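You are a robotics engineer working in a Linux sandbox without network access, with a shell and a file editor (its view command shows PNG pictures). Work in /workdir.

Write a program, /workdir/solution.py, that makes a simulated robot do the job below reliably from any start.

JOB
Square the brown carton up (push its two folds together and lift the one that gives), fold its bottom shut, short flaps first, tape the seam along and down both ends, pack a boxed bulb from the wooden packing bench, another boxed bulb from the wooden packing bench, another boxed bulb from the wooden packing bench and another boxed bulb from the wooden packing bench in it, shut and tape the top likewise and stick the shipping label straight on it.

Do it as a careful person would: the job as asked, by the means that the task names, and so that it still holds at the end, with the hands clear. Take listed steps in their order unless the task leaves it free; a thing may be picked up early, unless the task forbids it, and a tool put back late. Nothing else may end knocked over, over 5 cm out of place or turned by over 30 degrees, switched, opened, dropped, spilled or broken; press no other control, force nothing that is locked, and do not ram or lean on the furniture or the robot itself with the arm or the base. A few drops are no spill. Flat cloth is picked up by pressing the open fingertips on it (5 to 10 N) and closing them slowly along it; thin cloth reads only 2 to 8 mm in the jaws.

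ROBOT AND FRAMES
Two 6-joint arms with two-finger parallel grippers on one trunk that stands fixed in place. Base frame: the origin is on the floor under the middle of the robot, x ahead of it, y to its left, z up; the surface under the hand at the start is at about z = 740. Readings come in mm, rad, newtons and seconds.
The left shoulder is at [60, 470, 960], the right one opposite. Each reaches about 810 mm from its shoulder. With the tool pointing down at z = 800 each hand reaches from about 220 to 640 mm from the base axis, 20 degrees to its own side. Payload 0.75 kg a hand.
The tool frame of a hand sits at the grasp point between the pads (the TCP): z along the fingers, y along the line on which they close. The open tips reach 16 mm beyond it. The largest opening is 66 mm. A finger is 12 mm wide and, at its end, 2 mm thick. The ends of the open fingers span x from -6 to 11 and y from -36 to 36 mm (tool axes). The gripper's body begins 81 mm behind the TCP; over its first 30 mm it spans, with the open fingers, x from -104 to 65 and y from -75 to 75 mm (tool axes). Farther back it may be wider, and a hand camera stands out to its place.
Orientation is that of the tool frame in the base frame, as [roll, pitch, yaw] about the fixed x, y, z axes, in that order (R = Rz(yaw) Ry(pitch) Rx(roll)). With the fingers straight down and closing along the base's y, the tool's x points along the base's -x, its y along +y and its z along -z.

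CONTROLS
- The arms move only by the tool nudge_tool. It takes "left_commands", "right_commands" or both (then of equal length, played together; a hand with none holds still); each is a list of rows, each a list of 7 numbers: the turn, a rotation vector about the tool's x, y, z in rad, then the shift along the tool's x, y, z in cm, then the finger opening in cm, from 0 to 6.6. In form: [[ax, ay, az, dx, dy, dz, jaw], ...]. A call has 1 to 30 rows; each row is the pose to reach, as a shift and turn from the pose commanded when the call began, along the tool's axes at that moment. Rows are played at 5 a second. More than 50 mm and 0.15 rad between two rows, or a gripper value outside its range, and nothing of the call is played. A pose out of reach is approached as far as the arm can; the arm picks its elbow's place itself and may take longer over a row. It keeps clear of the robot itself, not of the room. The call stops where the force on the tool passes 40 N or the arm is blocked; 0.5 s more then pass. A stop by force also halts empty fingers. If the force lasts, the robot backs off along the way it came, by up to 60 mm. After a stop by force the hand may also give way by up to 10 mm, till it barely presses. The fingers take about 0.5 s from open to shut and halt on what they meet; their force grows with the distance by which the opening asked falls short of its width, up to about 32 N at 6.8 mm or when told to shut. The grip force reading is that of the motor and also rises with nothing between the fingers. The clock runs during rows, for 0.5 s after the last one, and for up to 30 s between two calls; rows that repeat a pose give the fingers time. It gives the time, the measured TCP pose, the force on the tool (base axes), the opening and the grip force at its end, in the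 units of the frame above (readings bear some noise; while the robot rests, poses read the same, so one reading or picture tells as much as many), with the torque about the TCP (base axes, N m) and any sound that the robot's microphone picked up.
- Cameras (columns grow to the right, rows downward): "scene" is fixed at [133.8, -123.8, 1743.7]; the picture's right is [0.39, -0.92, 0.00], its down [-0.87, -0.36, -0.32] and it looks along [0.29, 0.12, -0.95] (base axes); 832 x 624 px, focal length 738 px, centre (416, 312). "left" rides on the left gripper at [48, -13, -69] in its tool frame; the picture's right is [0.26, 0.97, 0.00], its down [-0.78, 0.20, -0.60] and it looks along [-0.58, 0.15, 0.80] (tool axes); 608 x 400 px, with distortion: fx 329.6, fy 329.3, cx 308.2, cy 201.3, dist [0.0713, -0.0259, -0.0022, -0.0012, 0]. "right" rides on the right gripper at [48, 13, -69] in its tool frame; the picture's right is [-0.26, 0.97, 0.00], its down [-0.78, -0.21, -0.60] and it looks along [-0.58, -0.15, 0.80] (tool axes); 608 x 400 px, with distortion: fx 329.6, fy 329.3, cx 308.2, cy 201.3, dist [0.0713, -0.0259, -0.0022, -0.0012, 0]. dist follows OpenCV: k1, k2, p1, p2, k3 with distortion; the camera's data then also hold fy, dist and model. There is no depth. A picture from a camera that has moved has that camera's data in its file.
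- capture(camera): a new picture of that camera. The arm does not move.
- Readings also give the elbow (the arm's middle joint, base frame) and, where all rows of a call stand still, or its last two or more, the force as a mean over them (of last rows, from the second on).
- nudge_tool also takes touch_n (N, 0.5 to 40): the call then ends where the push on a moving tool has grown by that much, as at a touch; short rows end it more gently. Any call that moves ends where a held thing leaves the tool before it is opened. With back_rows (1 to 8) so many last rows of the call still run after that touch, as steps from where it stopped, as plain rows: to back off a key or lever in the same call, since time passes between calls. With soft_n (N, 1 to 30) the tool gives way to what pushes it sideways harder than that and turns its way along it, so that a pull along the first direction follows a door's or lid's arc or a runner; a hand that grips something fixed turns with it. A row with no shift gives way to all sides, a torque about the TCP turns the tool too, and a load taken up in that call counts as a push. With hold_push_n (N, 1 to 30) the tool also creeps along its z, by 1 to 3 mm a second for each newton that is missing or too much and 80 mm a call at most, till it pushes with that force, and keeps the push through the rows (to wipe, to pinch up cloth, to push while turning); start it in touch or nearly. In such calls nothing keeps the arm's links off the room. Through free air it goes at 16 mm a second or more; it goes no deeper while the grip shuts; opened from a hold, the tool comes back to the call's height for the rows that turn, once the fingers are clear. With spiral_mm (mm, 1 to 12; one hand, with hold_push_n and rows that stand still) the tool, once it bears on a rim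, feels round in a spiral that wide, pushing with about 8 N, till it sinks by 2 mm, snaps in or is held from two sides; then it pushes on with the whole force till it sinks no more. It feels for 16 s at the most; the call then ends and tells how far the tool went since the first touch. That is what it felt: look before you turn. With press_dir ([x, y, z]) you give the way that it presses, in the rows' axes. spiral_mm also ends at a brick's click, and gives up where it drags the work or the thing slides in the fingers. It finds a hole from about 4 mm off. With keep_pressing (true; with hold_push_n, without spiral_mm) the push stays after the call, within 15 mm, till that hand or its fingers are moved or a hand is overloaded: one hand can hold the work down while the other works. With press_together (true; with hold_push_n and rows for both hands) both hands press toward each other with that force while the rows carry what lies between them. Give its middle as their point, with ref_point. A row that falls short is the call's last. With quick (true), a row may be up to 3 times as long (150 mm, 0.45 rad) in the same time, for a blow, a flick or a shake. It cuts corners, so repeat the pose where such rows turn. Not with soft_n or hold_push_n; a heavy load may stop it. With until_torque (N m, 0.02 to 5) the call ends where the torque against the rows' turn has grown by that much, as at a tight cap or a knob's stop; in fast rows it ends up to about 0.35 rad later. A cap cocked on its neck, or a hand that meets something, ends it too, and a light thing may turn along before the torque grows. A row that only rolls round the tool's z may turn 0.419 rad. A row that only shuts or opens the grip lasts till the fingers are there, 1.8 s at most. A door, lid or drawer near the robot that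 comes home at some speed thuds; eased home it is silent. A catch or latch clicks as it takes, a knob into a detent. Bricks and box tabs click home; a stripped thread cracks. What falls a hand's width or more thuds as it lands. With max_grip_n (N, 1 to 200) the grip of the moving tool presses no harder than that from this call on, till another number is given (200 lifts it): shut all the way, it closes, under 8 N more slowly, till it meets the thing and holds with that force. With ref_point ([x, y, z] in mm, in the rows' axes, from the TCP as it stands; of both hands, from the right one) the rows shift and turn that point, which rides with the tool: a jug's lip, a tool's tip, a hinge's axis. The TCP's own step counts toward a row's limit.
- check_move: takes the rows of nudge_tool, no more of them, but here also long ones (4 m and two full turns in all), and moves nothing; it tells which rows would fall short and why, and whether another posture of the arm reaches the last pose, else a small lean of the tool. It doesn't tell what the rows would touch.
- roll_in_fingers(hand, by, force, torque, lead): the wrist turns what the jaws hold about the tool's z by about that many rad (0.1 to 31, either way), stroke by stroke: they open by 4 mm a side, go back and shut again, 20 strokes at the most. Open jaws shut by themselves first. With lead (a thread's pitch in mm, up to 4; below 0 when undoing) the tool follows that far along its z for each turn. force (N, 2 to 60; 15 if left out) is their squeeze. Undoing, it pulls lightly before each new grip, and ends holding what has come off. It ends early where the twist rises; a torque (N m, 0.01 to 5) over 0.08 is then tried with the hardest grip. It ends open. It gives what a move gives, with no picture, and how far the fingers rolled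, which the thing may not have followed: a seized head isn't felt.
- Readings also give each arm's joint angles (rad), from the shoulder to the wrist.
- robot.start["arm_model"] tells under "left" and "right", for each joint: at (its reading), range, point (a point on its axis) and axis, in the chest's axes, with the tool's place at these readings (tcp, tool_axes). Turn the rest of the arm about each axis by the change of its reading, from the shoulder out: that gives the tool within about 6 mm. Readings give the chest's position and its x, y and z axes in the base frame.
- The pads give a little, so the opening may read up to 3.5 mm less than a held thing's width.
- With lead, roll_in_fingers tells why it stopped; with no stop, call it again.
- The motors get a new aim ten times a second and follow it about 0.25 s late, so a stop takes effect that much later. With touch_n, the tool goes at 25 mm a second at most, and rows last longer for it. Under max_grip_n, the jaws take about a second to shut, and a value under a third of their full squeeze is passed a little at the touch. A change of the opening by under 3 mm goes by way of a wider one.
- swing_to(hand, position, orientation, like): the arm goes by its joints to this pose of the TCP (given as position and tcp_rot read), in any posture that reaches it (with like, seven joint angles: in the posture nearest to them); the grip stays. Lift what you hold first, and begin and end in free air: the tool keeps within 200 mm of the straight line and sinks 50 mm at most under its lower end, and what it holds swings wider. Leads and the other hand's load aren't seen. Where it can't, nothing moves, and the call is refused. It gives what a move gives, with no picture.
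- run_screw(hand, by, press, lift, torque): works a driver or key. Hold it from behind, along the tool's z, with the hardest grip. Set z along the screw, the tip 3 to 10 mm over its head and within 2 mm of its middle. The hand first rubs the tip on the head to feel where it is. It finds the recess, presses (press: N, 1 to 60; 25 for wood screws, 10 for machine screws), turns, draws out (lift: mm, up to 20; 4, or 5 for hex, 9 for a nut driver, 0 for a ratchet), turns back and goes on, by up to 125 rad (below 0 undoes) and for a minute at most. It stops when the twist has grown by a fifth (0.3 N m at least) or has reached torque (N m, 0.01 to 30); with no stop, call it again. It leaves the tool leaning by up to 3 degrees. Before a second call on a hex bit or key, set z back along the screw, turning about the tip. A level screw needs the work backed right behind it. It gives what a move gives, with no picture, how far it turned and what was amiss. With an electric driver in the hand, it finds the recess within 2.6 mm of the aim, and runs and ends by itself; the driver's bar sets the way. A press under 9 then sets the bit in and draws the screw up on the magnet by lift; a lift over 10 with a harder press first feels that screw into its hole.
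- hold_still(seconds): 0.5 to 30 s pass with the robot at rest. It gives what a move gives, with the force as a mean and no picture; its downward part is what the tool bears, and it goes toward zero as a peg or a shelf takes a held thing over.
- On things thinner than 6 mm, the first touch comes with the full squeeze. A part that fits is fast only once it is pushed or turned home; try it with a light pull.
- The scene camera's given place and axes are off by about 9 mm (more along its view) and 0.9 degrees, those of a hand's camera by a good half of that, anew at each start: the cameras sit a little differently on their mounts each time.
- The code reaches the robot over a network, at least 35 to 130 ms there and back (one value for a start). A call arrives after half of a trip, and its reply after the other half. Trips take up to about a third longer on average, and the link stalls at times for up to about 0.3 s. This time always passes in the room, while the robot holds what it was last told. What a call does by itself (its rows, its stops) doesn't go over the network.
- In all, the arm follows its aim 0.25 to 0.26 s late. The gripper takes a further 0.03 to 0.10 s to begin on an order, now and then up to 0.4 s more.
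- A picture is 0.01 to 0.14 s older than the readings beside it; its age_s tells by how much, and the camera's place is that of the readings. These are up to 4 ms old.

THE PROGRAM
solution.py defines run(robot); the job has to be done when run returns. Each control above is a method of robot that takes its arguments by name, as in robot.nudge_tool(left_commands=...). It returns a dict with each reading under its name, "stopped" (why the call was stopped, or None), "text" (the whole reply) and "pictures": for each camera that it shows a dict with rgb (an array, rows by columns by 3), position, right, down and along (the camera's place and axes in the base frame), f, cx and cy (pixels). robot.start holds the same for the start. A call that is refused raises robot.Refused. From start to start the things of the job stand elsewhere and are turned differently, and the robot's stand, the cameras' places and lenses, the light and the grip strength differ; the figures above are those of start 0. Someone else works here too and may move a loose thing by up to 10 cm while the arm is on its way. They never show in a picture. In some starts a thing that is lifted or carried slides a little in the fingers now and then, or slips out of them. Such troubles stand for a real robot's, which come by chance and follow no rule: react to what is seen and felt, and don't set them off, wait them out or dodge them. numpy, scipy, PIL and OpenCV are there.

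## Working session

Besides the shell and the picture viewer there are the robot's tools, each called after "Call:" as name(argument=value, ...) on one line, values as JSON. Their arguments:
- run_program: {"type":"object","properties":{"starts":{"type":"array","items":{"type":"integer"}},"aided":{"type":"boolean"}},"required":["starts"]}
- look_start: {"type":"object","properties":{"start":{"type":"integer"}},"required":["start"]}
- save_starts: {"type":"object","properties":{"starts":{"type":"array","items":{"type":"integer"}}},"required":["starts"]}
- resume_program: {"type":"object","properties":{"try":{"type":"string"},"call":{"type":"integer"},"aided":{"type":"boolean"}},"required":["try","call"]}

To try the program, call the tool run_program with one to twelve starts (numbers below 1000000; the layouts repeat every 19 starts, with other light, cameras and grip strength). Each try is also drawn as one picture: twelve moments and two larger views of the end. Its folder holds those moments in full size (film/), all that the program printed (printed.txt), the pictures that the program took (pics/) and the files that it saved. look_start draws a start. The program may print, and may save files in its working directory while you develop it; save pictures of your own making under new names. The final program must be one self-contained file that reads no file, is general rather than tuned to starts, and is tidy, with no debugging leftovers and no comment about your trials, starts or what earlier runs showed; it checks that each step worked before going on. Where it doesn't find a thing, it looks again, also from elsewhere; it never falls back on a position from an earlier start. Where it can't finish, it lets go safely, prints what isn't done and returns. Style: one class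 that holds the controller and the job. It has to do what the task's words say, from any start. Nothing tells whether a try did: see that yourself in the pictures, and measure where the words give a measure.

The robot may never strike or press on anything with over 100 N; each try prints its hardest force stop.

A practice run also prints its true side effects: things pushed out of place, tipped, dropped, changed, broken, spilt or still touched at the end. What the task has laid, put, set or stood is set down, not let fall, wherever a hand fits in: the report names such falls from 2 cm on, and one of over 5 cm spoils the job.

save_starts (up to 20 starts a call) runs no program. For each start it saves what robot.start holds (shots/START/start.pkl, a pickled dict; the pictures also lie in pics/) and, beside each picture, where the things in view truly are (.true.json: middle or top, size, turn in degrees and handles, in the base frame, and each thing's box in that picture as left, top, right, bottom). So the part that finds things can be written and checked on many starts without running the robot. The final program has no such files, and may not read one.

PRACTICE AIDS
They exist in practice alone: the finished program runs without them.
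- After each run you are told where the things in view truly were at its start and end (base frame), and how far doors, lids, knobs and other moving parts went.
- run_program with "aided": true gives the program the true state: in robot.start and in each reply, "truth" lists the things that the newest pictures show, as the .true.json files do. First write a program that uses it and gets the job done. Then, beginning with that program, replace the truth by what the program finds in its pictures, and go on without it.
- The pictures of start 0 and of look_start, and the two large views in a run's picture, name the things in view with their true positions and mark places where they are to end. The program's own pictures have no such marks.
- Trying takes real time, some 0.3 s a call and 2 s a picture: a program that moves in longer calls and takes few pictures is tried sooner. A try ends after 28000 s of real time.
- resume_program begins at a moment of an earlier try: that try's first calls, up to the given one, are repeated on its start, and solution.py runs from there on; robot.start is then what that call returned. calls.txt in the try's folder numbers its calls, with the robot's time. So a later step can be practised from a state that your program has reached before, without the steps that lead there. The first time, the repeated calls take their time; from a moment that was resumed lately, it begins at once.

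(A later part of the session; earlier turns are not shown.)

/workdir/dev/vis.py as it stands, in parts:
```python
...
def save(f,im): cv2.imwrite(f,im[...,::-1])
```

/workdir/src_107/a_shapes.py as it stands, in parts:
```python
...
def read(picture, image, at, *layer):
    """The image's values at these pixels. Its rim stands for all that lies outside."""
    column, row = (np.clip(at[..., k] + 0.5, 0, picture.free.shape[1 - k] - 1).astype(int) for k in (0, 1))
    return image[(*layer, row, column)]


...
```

View /tmp/m.png

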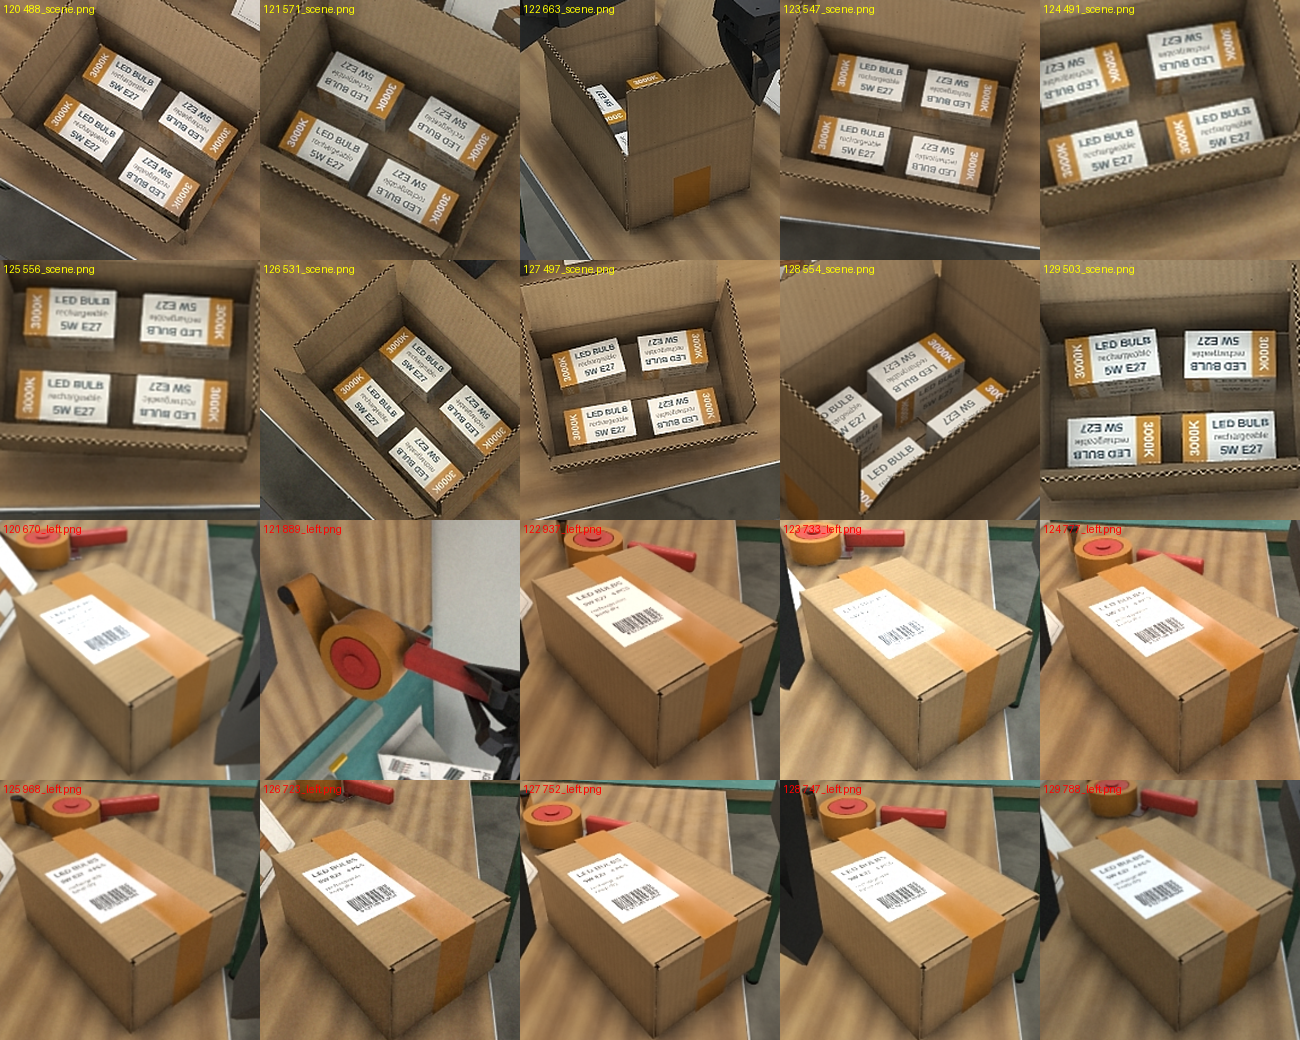

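```bash
cd /workdir; cmp solution.py sol_final_107.py && cmp solution.py runs/107_start120/solution.py && echo same; wc -l solution.py; ls runs | tail -12; ls runs/107_start122; ls runs/107_start122/film; ls runs/107_start122/pics | wc -l; echo; cat runs/107_start122/printed.txt | tail -60
```

```text
same
1873 solution.py
106_start219
106_start222
107_start120
107_start121
107_start122
107_start123
107_start124
107_start125
107_start126
107_start127
107_start128
107_start129
calls.txt
film
film.png
pics
printed.txt
solution.py
00_0s.png
01_183s.png
02_471s.png
03_733s.png
04_1062s.png
05_1192s.png
06_1271s.png
07_1392s.png
08_1540s.png
09_1726s.png
10_1923s.png
11_2021s.png
380

Trying to square the carton up: the carton is not where it was
Trying to stand the carton on end: the carton is not where it was
Trying to tape the bottom: the carton is not where it was
Trying to turn the carton over: the carton is not where it was
Trying to turn the carton over: the carton is not where it was
Trying to pack bulb 3: the arm was stopped
Trying to fold the top shut: the carton is not where it was
Trying to tape the top: the carton is not where it was
Getting clear: the arm was stopped
The carton is packed, taped and labelled.
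```

```bash
cd /workdir; for s in 120 121 122 123 124 125 126 127 128 129; do echo "== $s"; cat runs/107_start$s/printed.txt | cut -c1-200 | tail -25; done
```

```text
== 120
The carton is packed, taped and labelled.
== 121
Trying to move the bulbs out of the way: it is not where it was
Trying to tape the bottom: the arm was stopped
Trying to tape the top: the arm was stopped
The carton is packed, taped and labelled.
== 122
Trying to square the carton up: the carton is not where it was
Trying to stand the carton on end: the carton is not where it was
Trying to tape the bottom: the carton is not where it was
Trying to turn the carton over: the carton is not where it was
Trying to turn the carton over: the carton is not where it was
Trying to pack bulb 3: the arm was stopped
Trying to fold the top shut: the carton is not where it was
Trying to tape the top: the carton is not where it was
Getting clear: the arm was stopped
The carton is packed, taped and labelled.
== 123
Trying to move the bulbs out of the way: it is not where it was
Trying to pack bulb 3: it is not where it was
The carton is packed, taped and labelled.
== 124
Trying to tape the top: the arm was stopped
The carton is packed, taped and labelled.
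== 125
Trying to tape the bottom: the arm was stopped
Trying to tape the top: the pictures show that it did not work
Trying to tape the top: the arm was stopped
The carton is packed, taped and labelled.
== 126
Trying to move the bulbs out of the way: it is not where it was
The carton is packed, taped and labelled.
== 127
The carton is packed, taped and labelled.
== 128
Trying to tape the bottom: the arm was stopped
Trying to put the tape gun back: the arm was stopped
The carton is packed, taped and labelled.
== 129
Trying to tape the top: the pictures show that it did not work
The carton is packed, taped and labelled.
```

View /workdir/runs/107_start122/film.png

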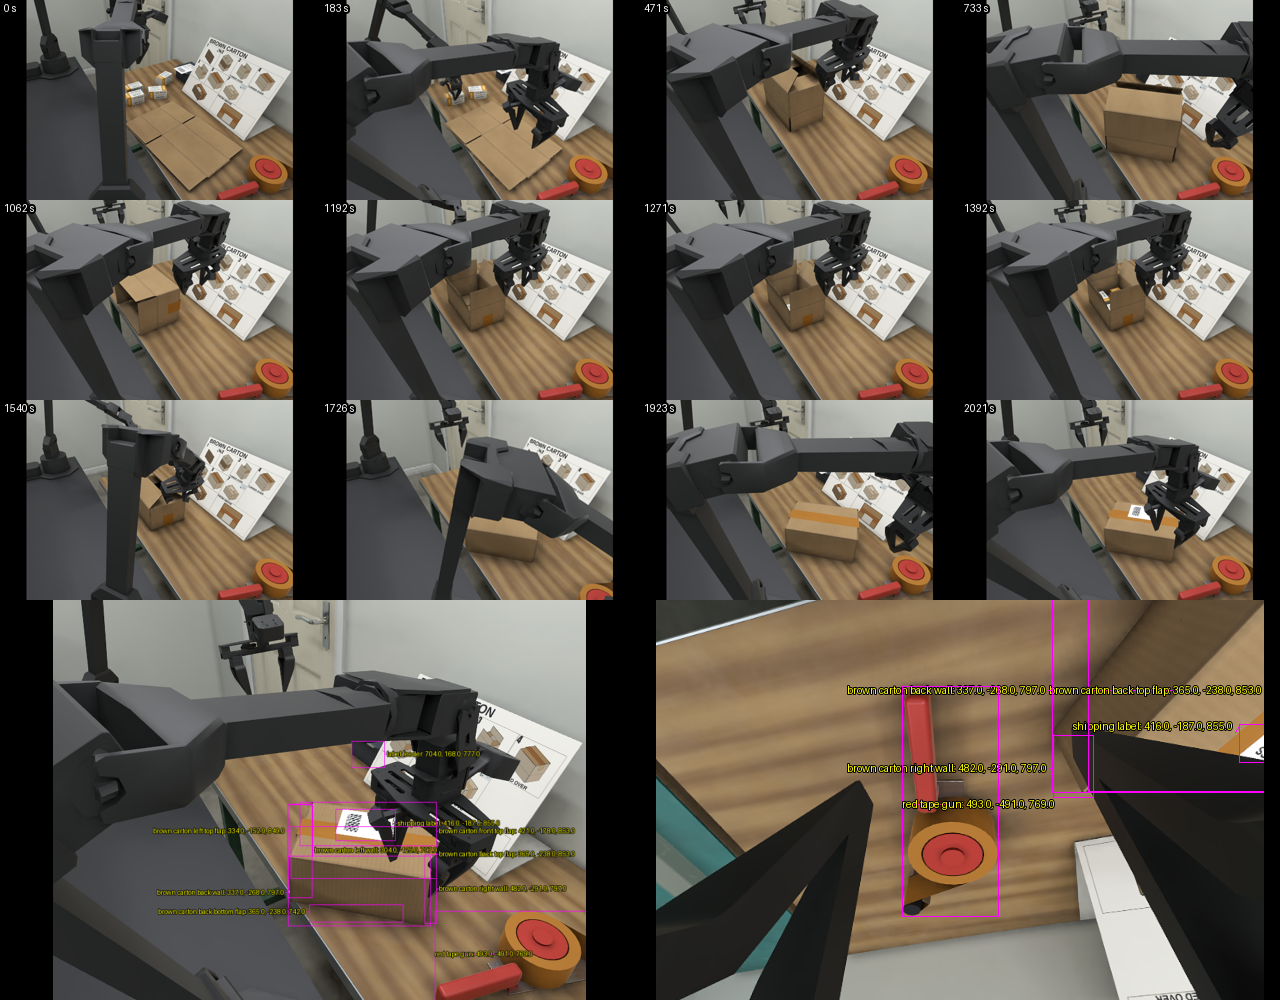

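View /workdir/runs/107_start121/film.png

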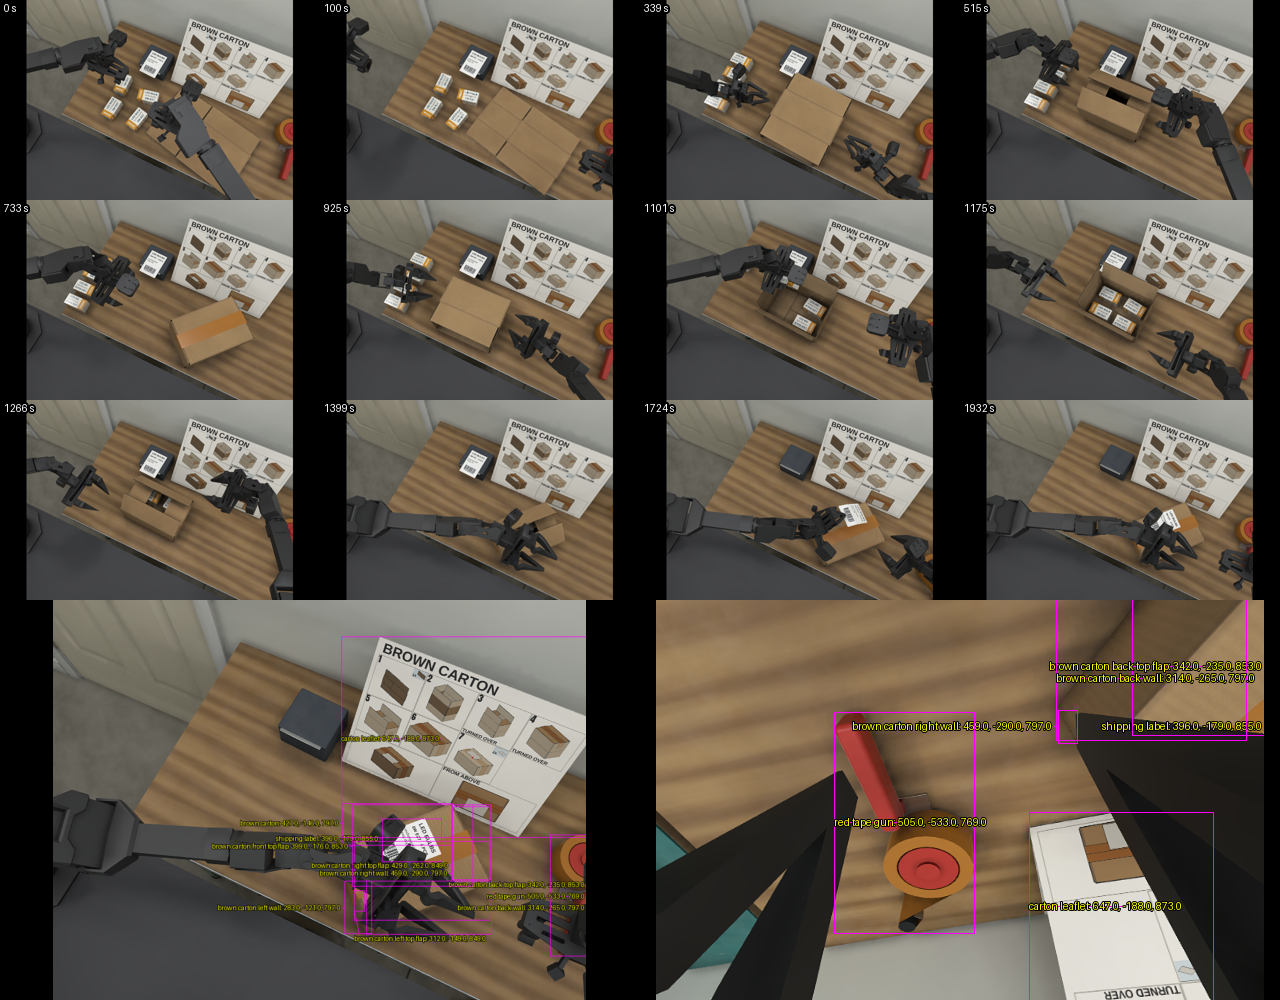

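```bash
cd /workdir/runs/107_start122; head -5 calls.txt | cut -c1-200; python3 - <<'E'
import re,glob,os
L=open('calls.txt').read().splitlines()
print(len(L))
for l in L:
    m=re.findall(r'[\d.]+',l)
    if 'capture' in l:
        try:
            t=[float(x) for x in m[:3]]
        except: continue
        if any(1330<x<1470 for x in t[1:2]): print(l[:150])
print(sorted(os.listdir('pics'))[200:300])
E
```

```text
1 0.8 s swing_to
2 1.6 s swing_to
3 5.0 s nudge_tool
4 5.1 s capture
5 7.7 s nudge_tool
898
611 1345.2 s capture
619 1359.1 s capture
620 1359.4 s capture
621 1359.6 s capture
624 1372.4 s capture
634 1391.3 s capture
635 1391.6 s capture
636 1391.8 s capture
648 1437.0 s capture
649 1437.2 s capture
650 1437.4 s capture
654 1450.6 s capture
['502_left.json', '502_left.png', '503_right.json', '503_right.png', '504_scene.json', '504_scene.png', '507_scene.json', '507_scene.png', '517_left.json', '517_left.png', '518_right.json', '518_right.png', '519_scene.json', '519_scene.png', '529_left.json', '529_left.png', '530_right.json', '530_right.png', '531_scene.json', '531_scene.png', '534_scene.json', '534_scene.png', '541_left.json', '541_left.png', '542_right.json', '542_right.png', '543_scene.json', '543_scene.png', '547_left.json', '547_left.png', '555_scene.json', '555_scene.png', '564_left.json', '564_left.png', '565_right.json', '565_right.png', '566_scene.json', '566_scene.png', '570_left.json', '570_left.png', '578_scene.json', '578_scene.png', '587_left.json', '587_left.png', '588_right.json', '588_right.png', '589_scene.json', '589_scene.png', '593_left.json', '593_left.png', '609_left.json', '609_left.png', '610_right.json', '610_right.png', '611_scene.json', '611_scene.png', '614_left.json', '614_left.png', '615_scene.json', '615_scene.png', '618_left.json',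 '618_left.png', '619_scene.json', '619_scene.png', '622_left.json', '622_left.png', '630_scene.json', '630_scene.png', '638_left.json', '638_left.png', '639_right.json', '639_right.png', '640_scene.json', '640_scene.png', '644_left.json', '644_left.png', '653_scene.json', '653_scene.png', '661_left.json', '661_left.png', '662_right.json', '662_right.png', '663_scene.json', '663_scene.png', '666_scene.json', '666_scene.png', '676_left.json', '676_left.png', '677_right.json', '677_right.png', '678_scene.json', '678_scene.png', '690_left.json', '690_left.png', '691_right.json', '691_right.png', '692_scene.json', '692_scene.png', '696_scene.json', '696_scene.png']
```

```bash
cd /workdir/runs/107_start122/pics; python3 - <<'E'
from PIL import Image, ImageDraw
names=['638_left','640_scene','644_left','653_scene','661_left','662_right','663_scene','676_left','677_right']
W,H=608,456
im=Image.new('RGB',(3*W,3*H))
for i,n in enumerate(names):
    p=Image.open(n+'.png').convert('RGB'); p.thumbnail((W,H))
    ImageDraw.Draw(p).text((5,5),n,fill=(255,255,0))
    im.paste(p,((i%3)*W,(i//3)*H))
im.save('/tmp/pack122.png')
E
```

```text
(no output)
```

View /tmp/pack122.png

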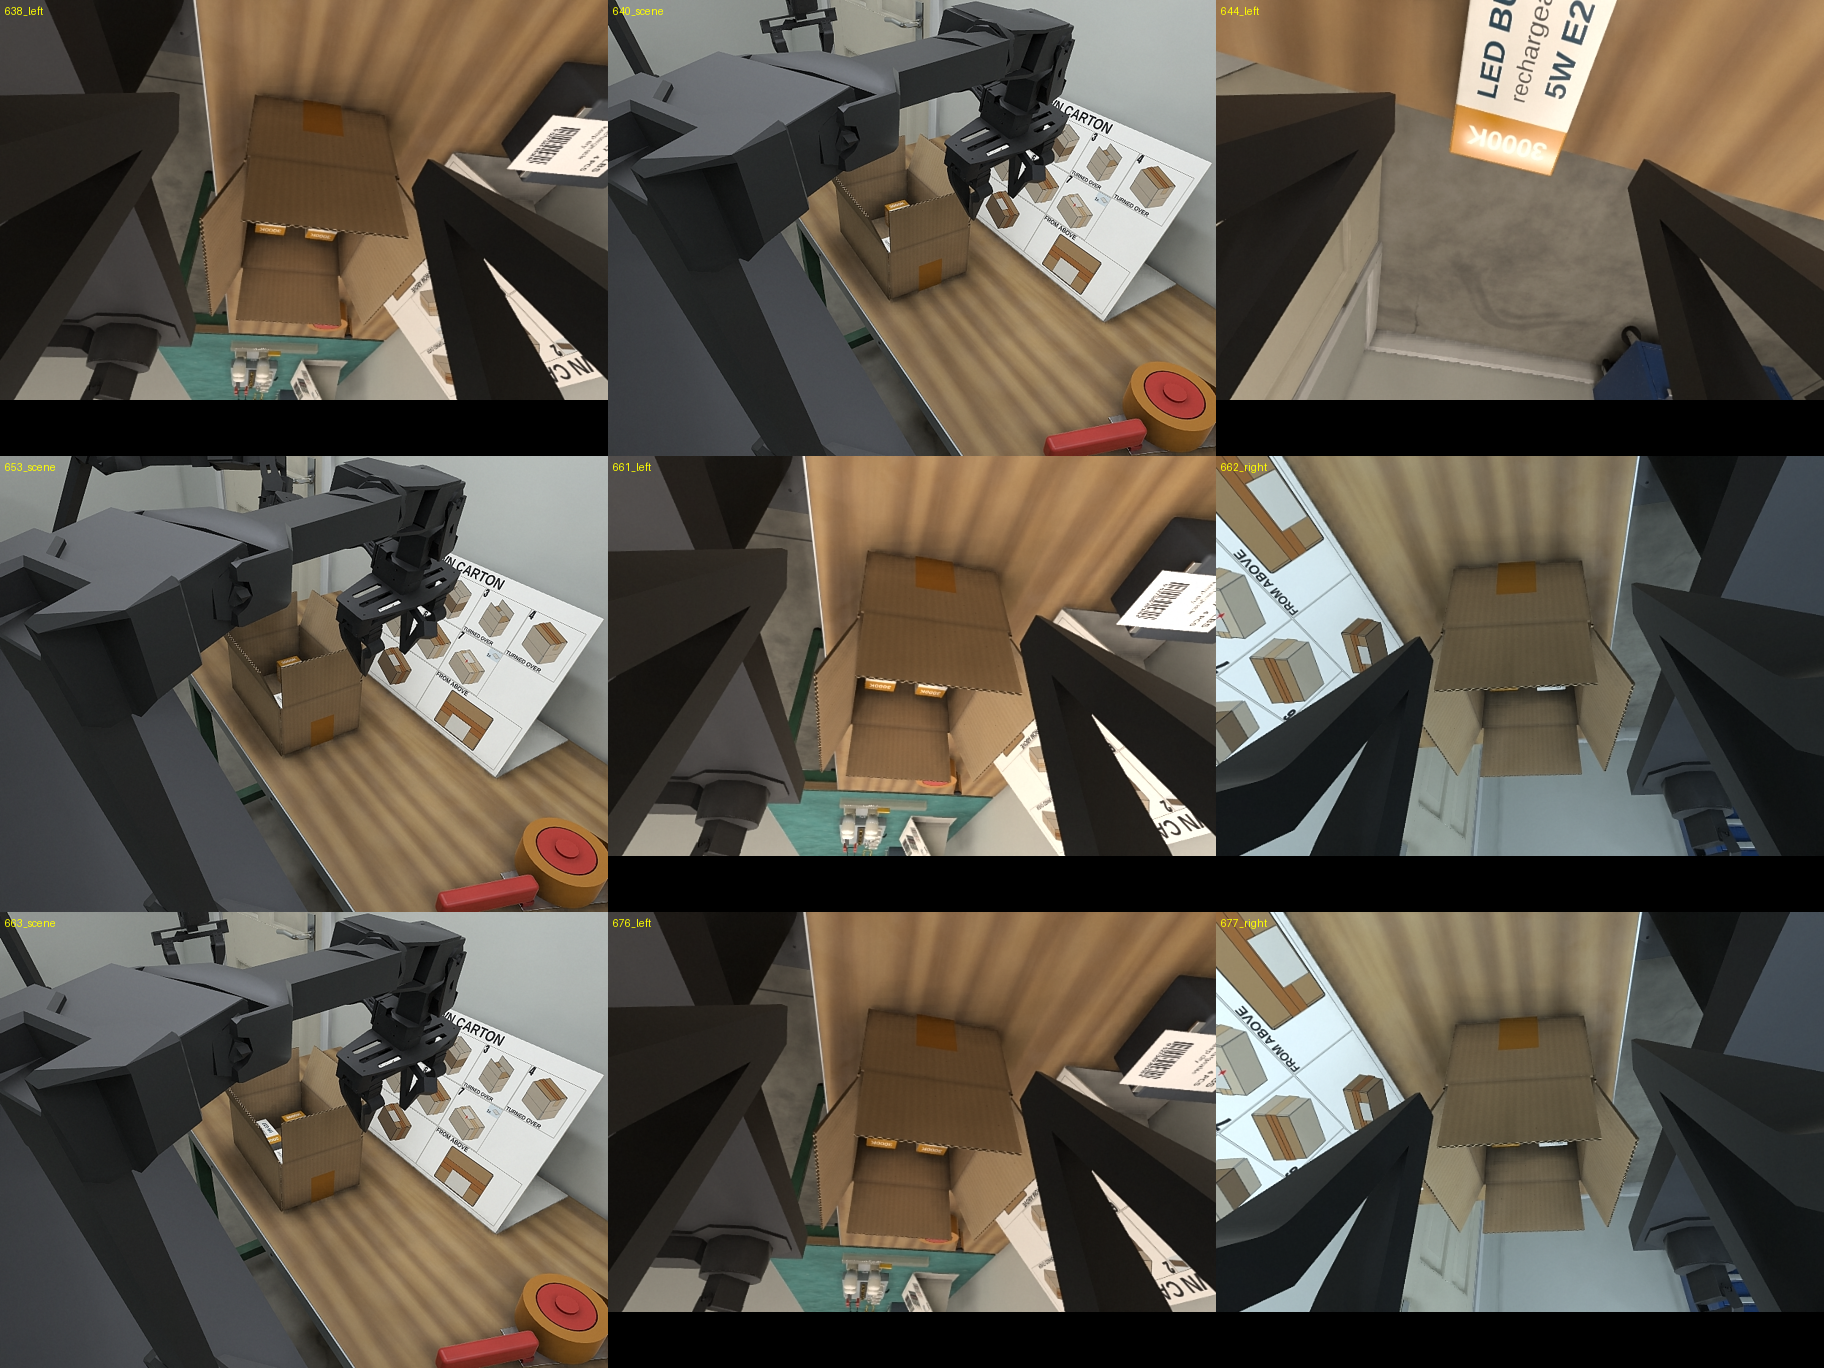

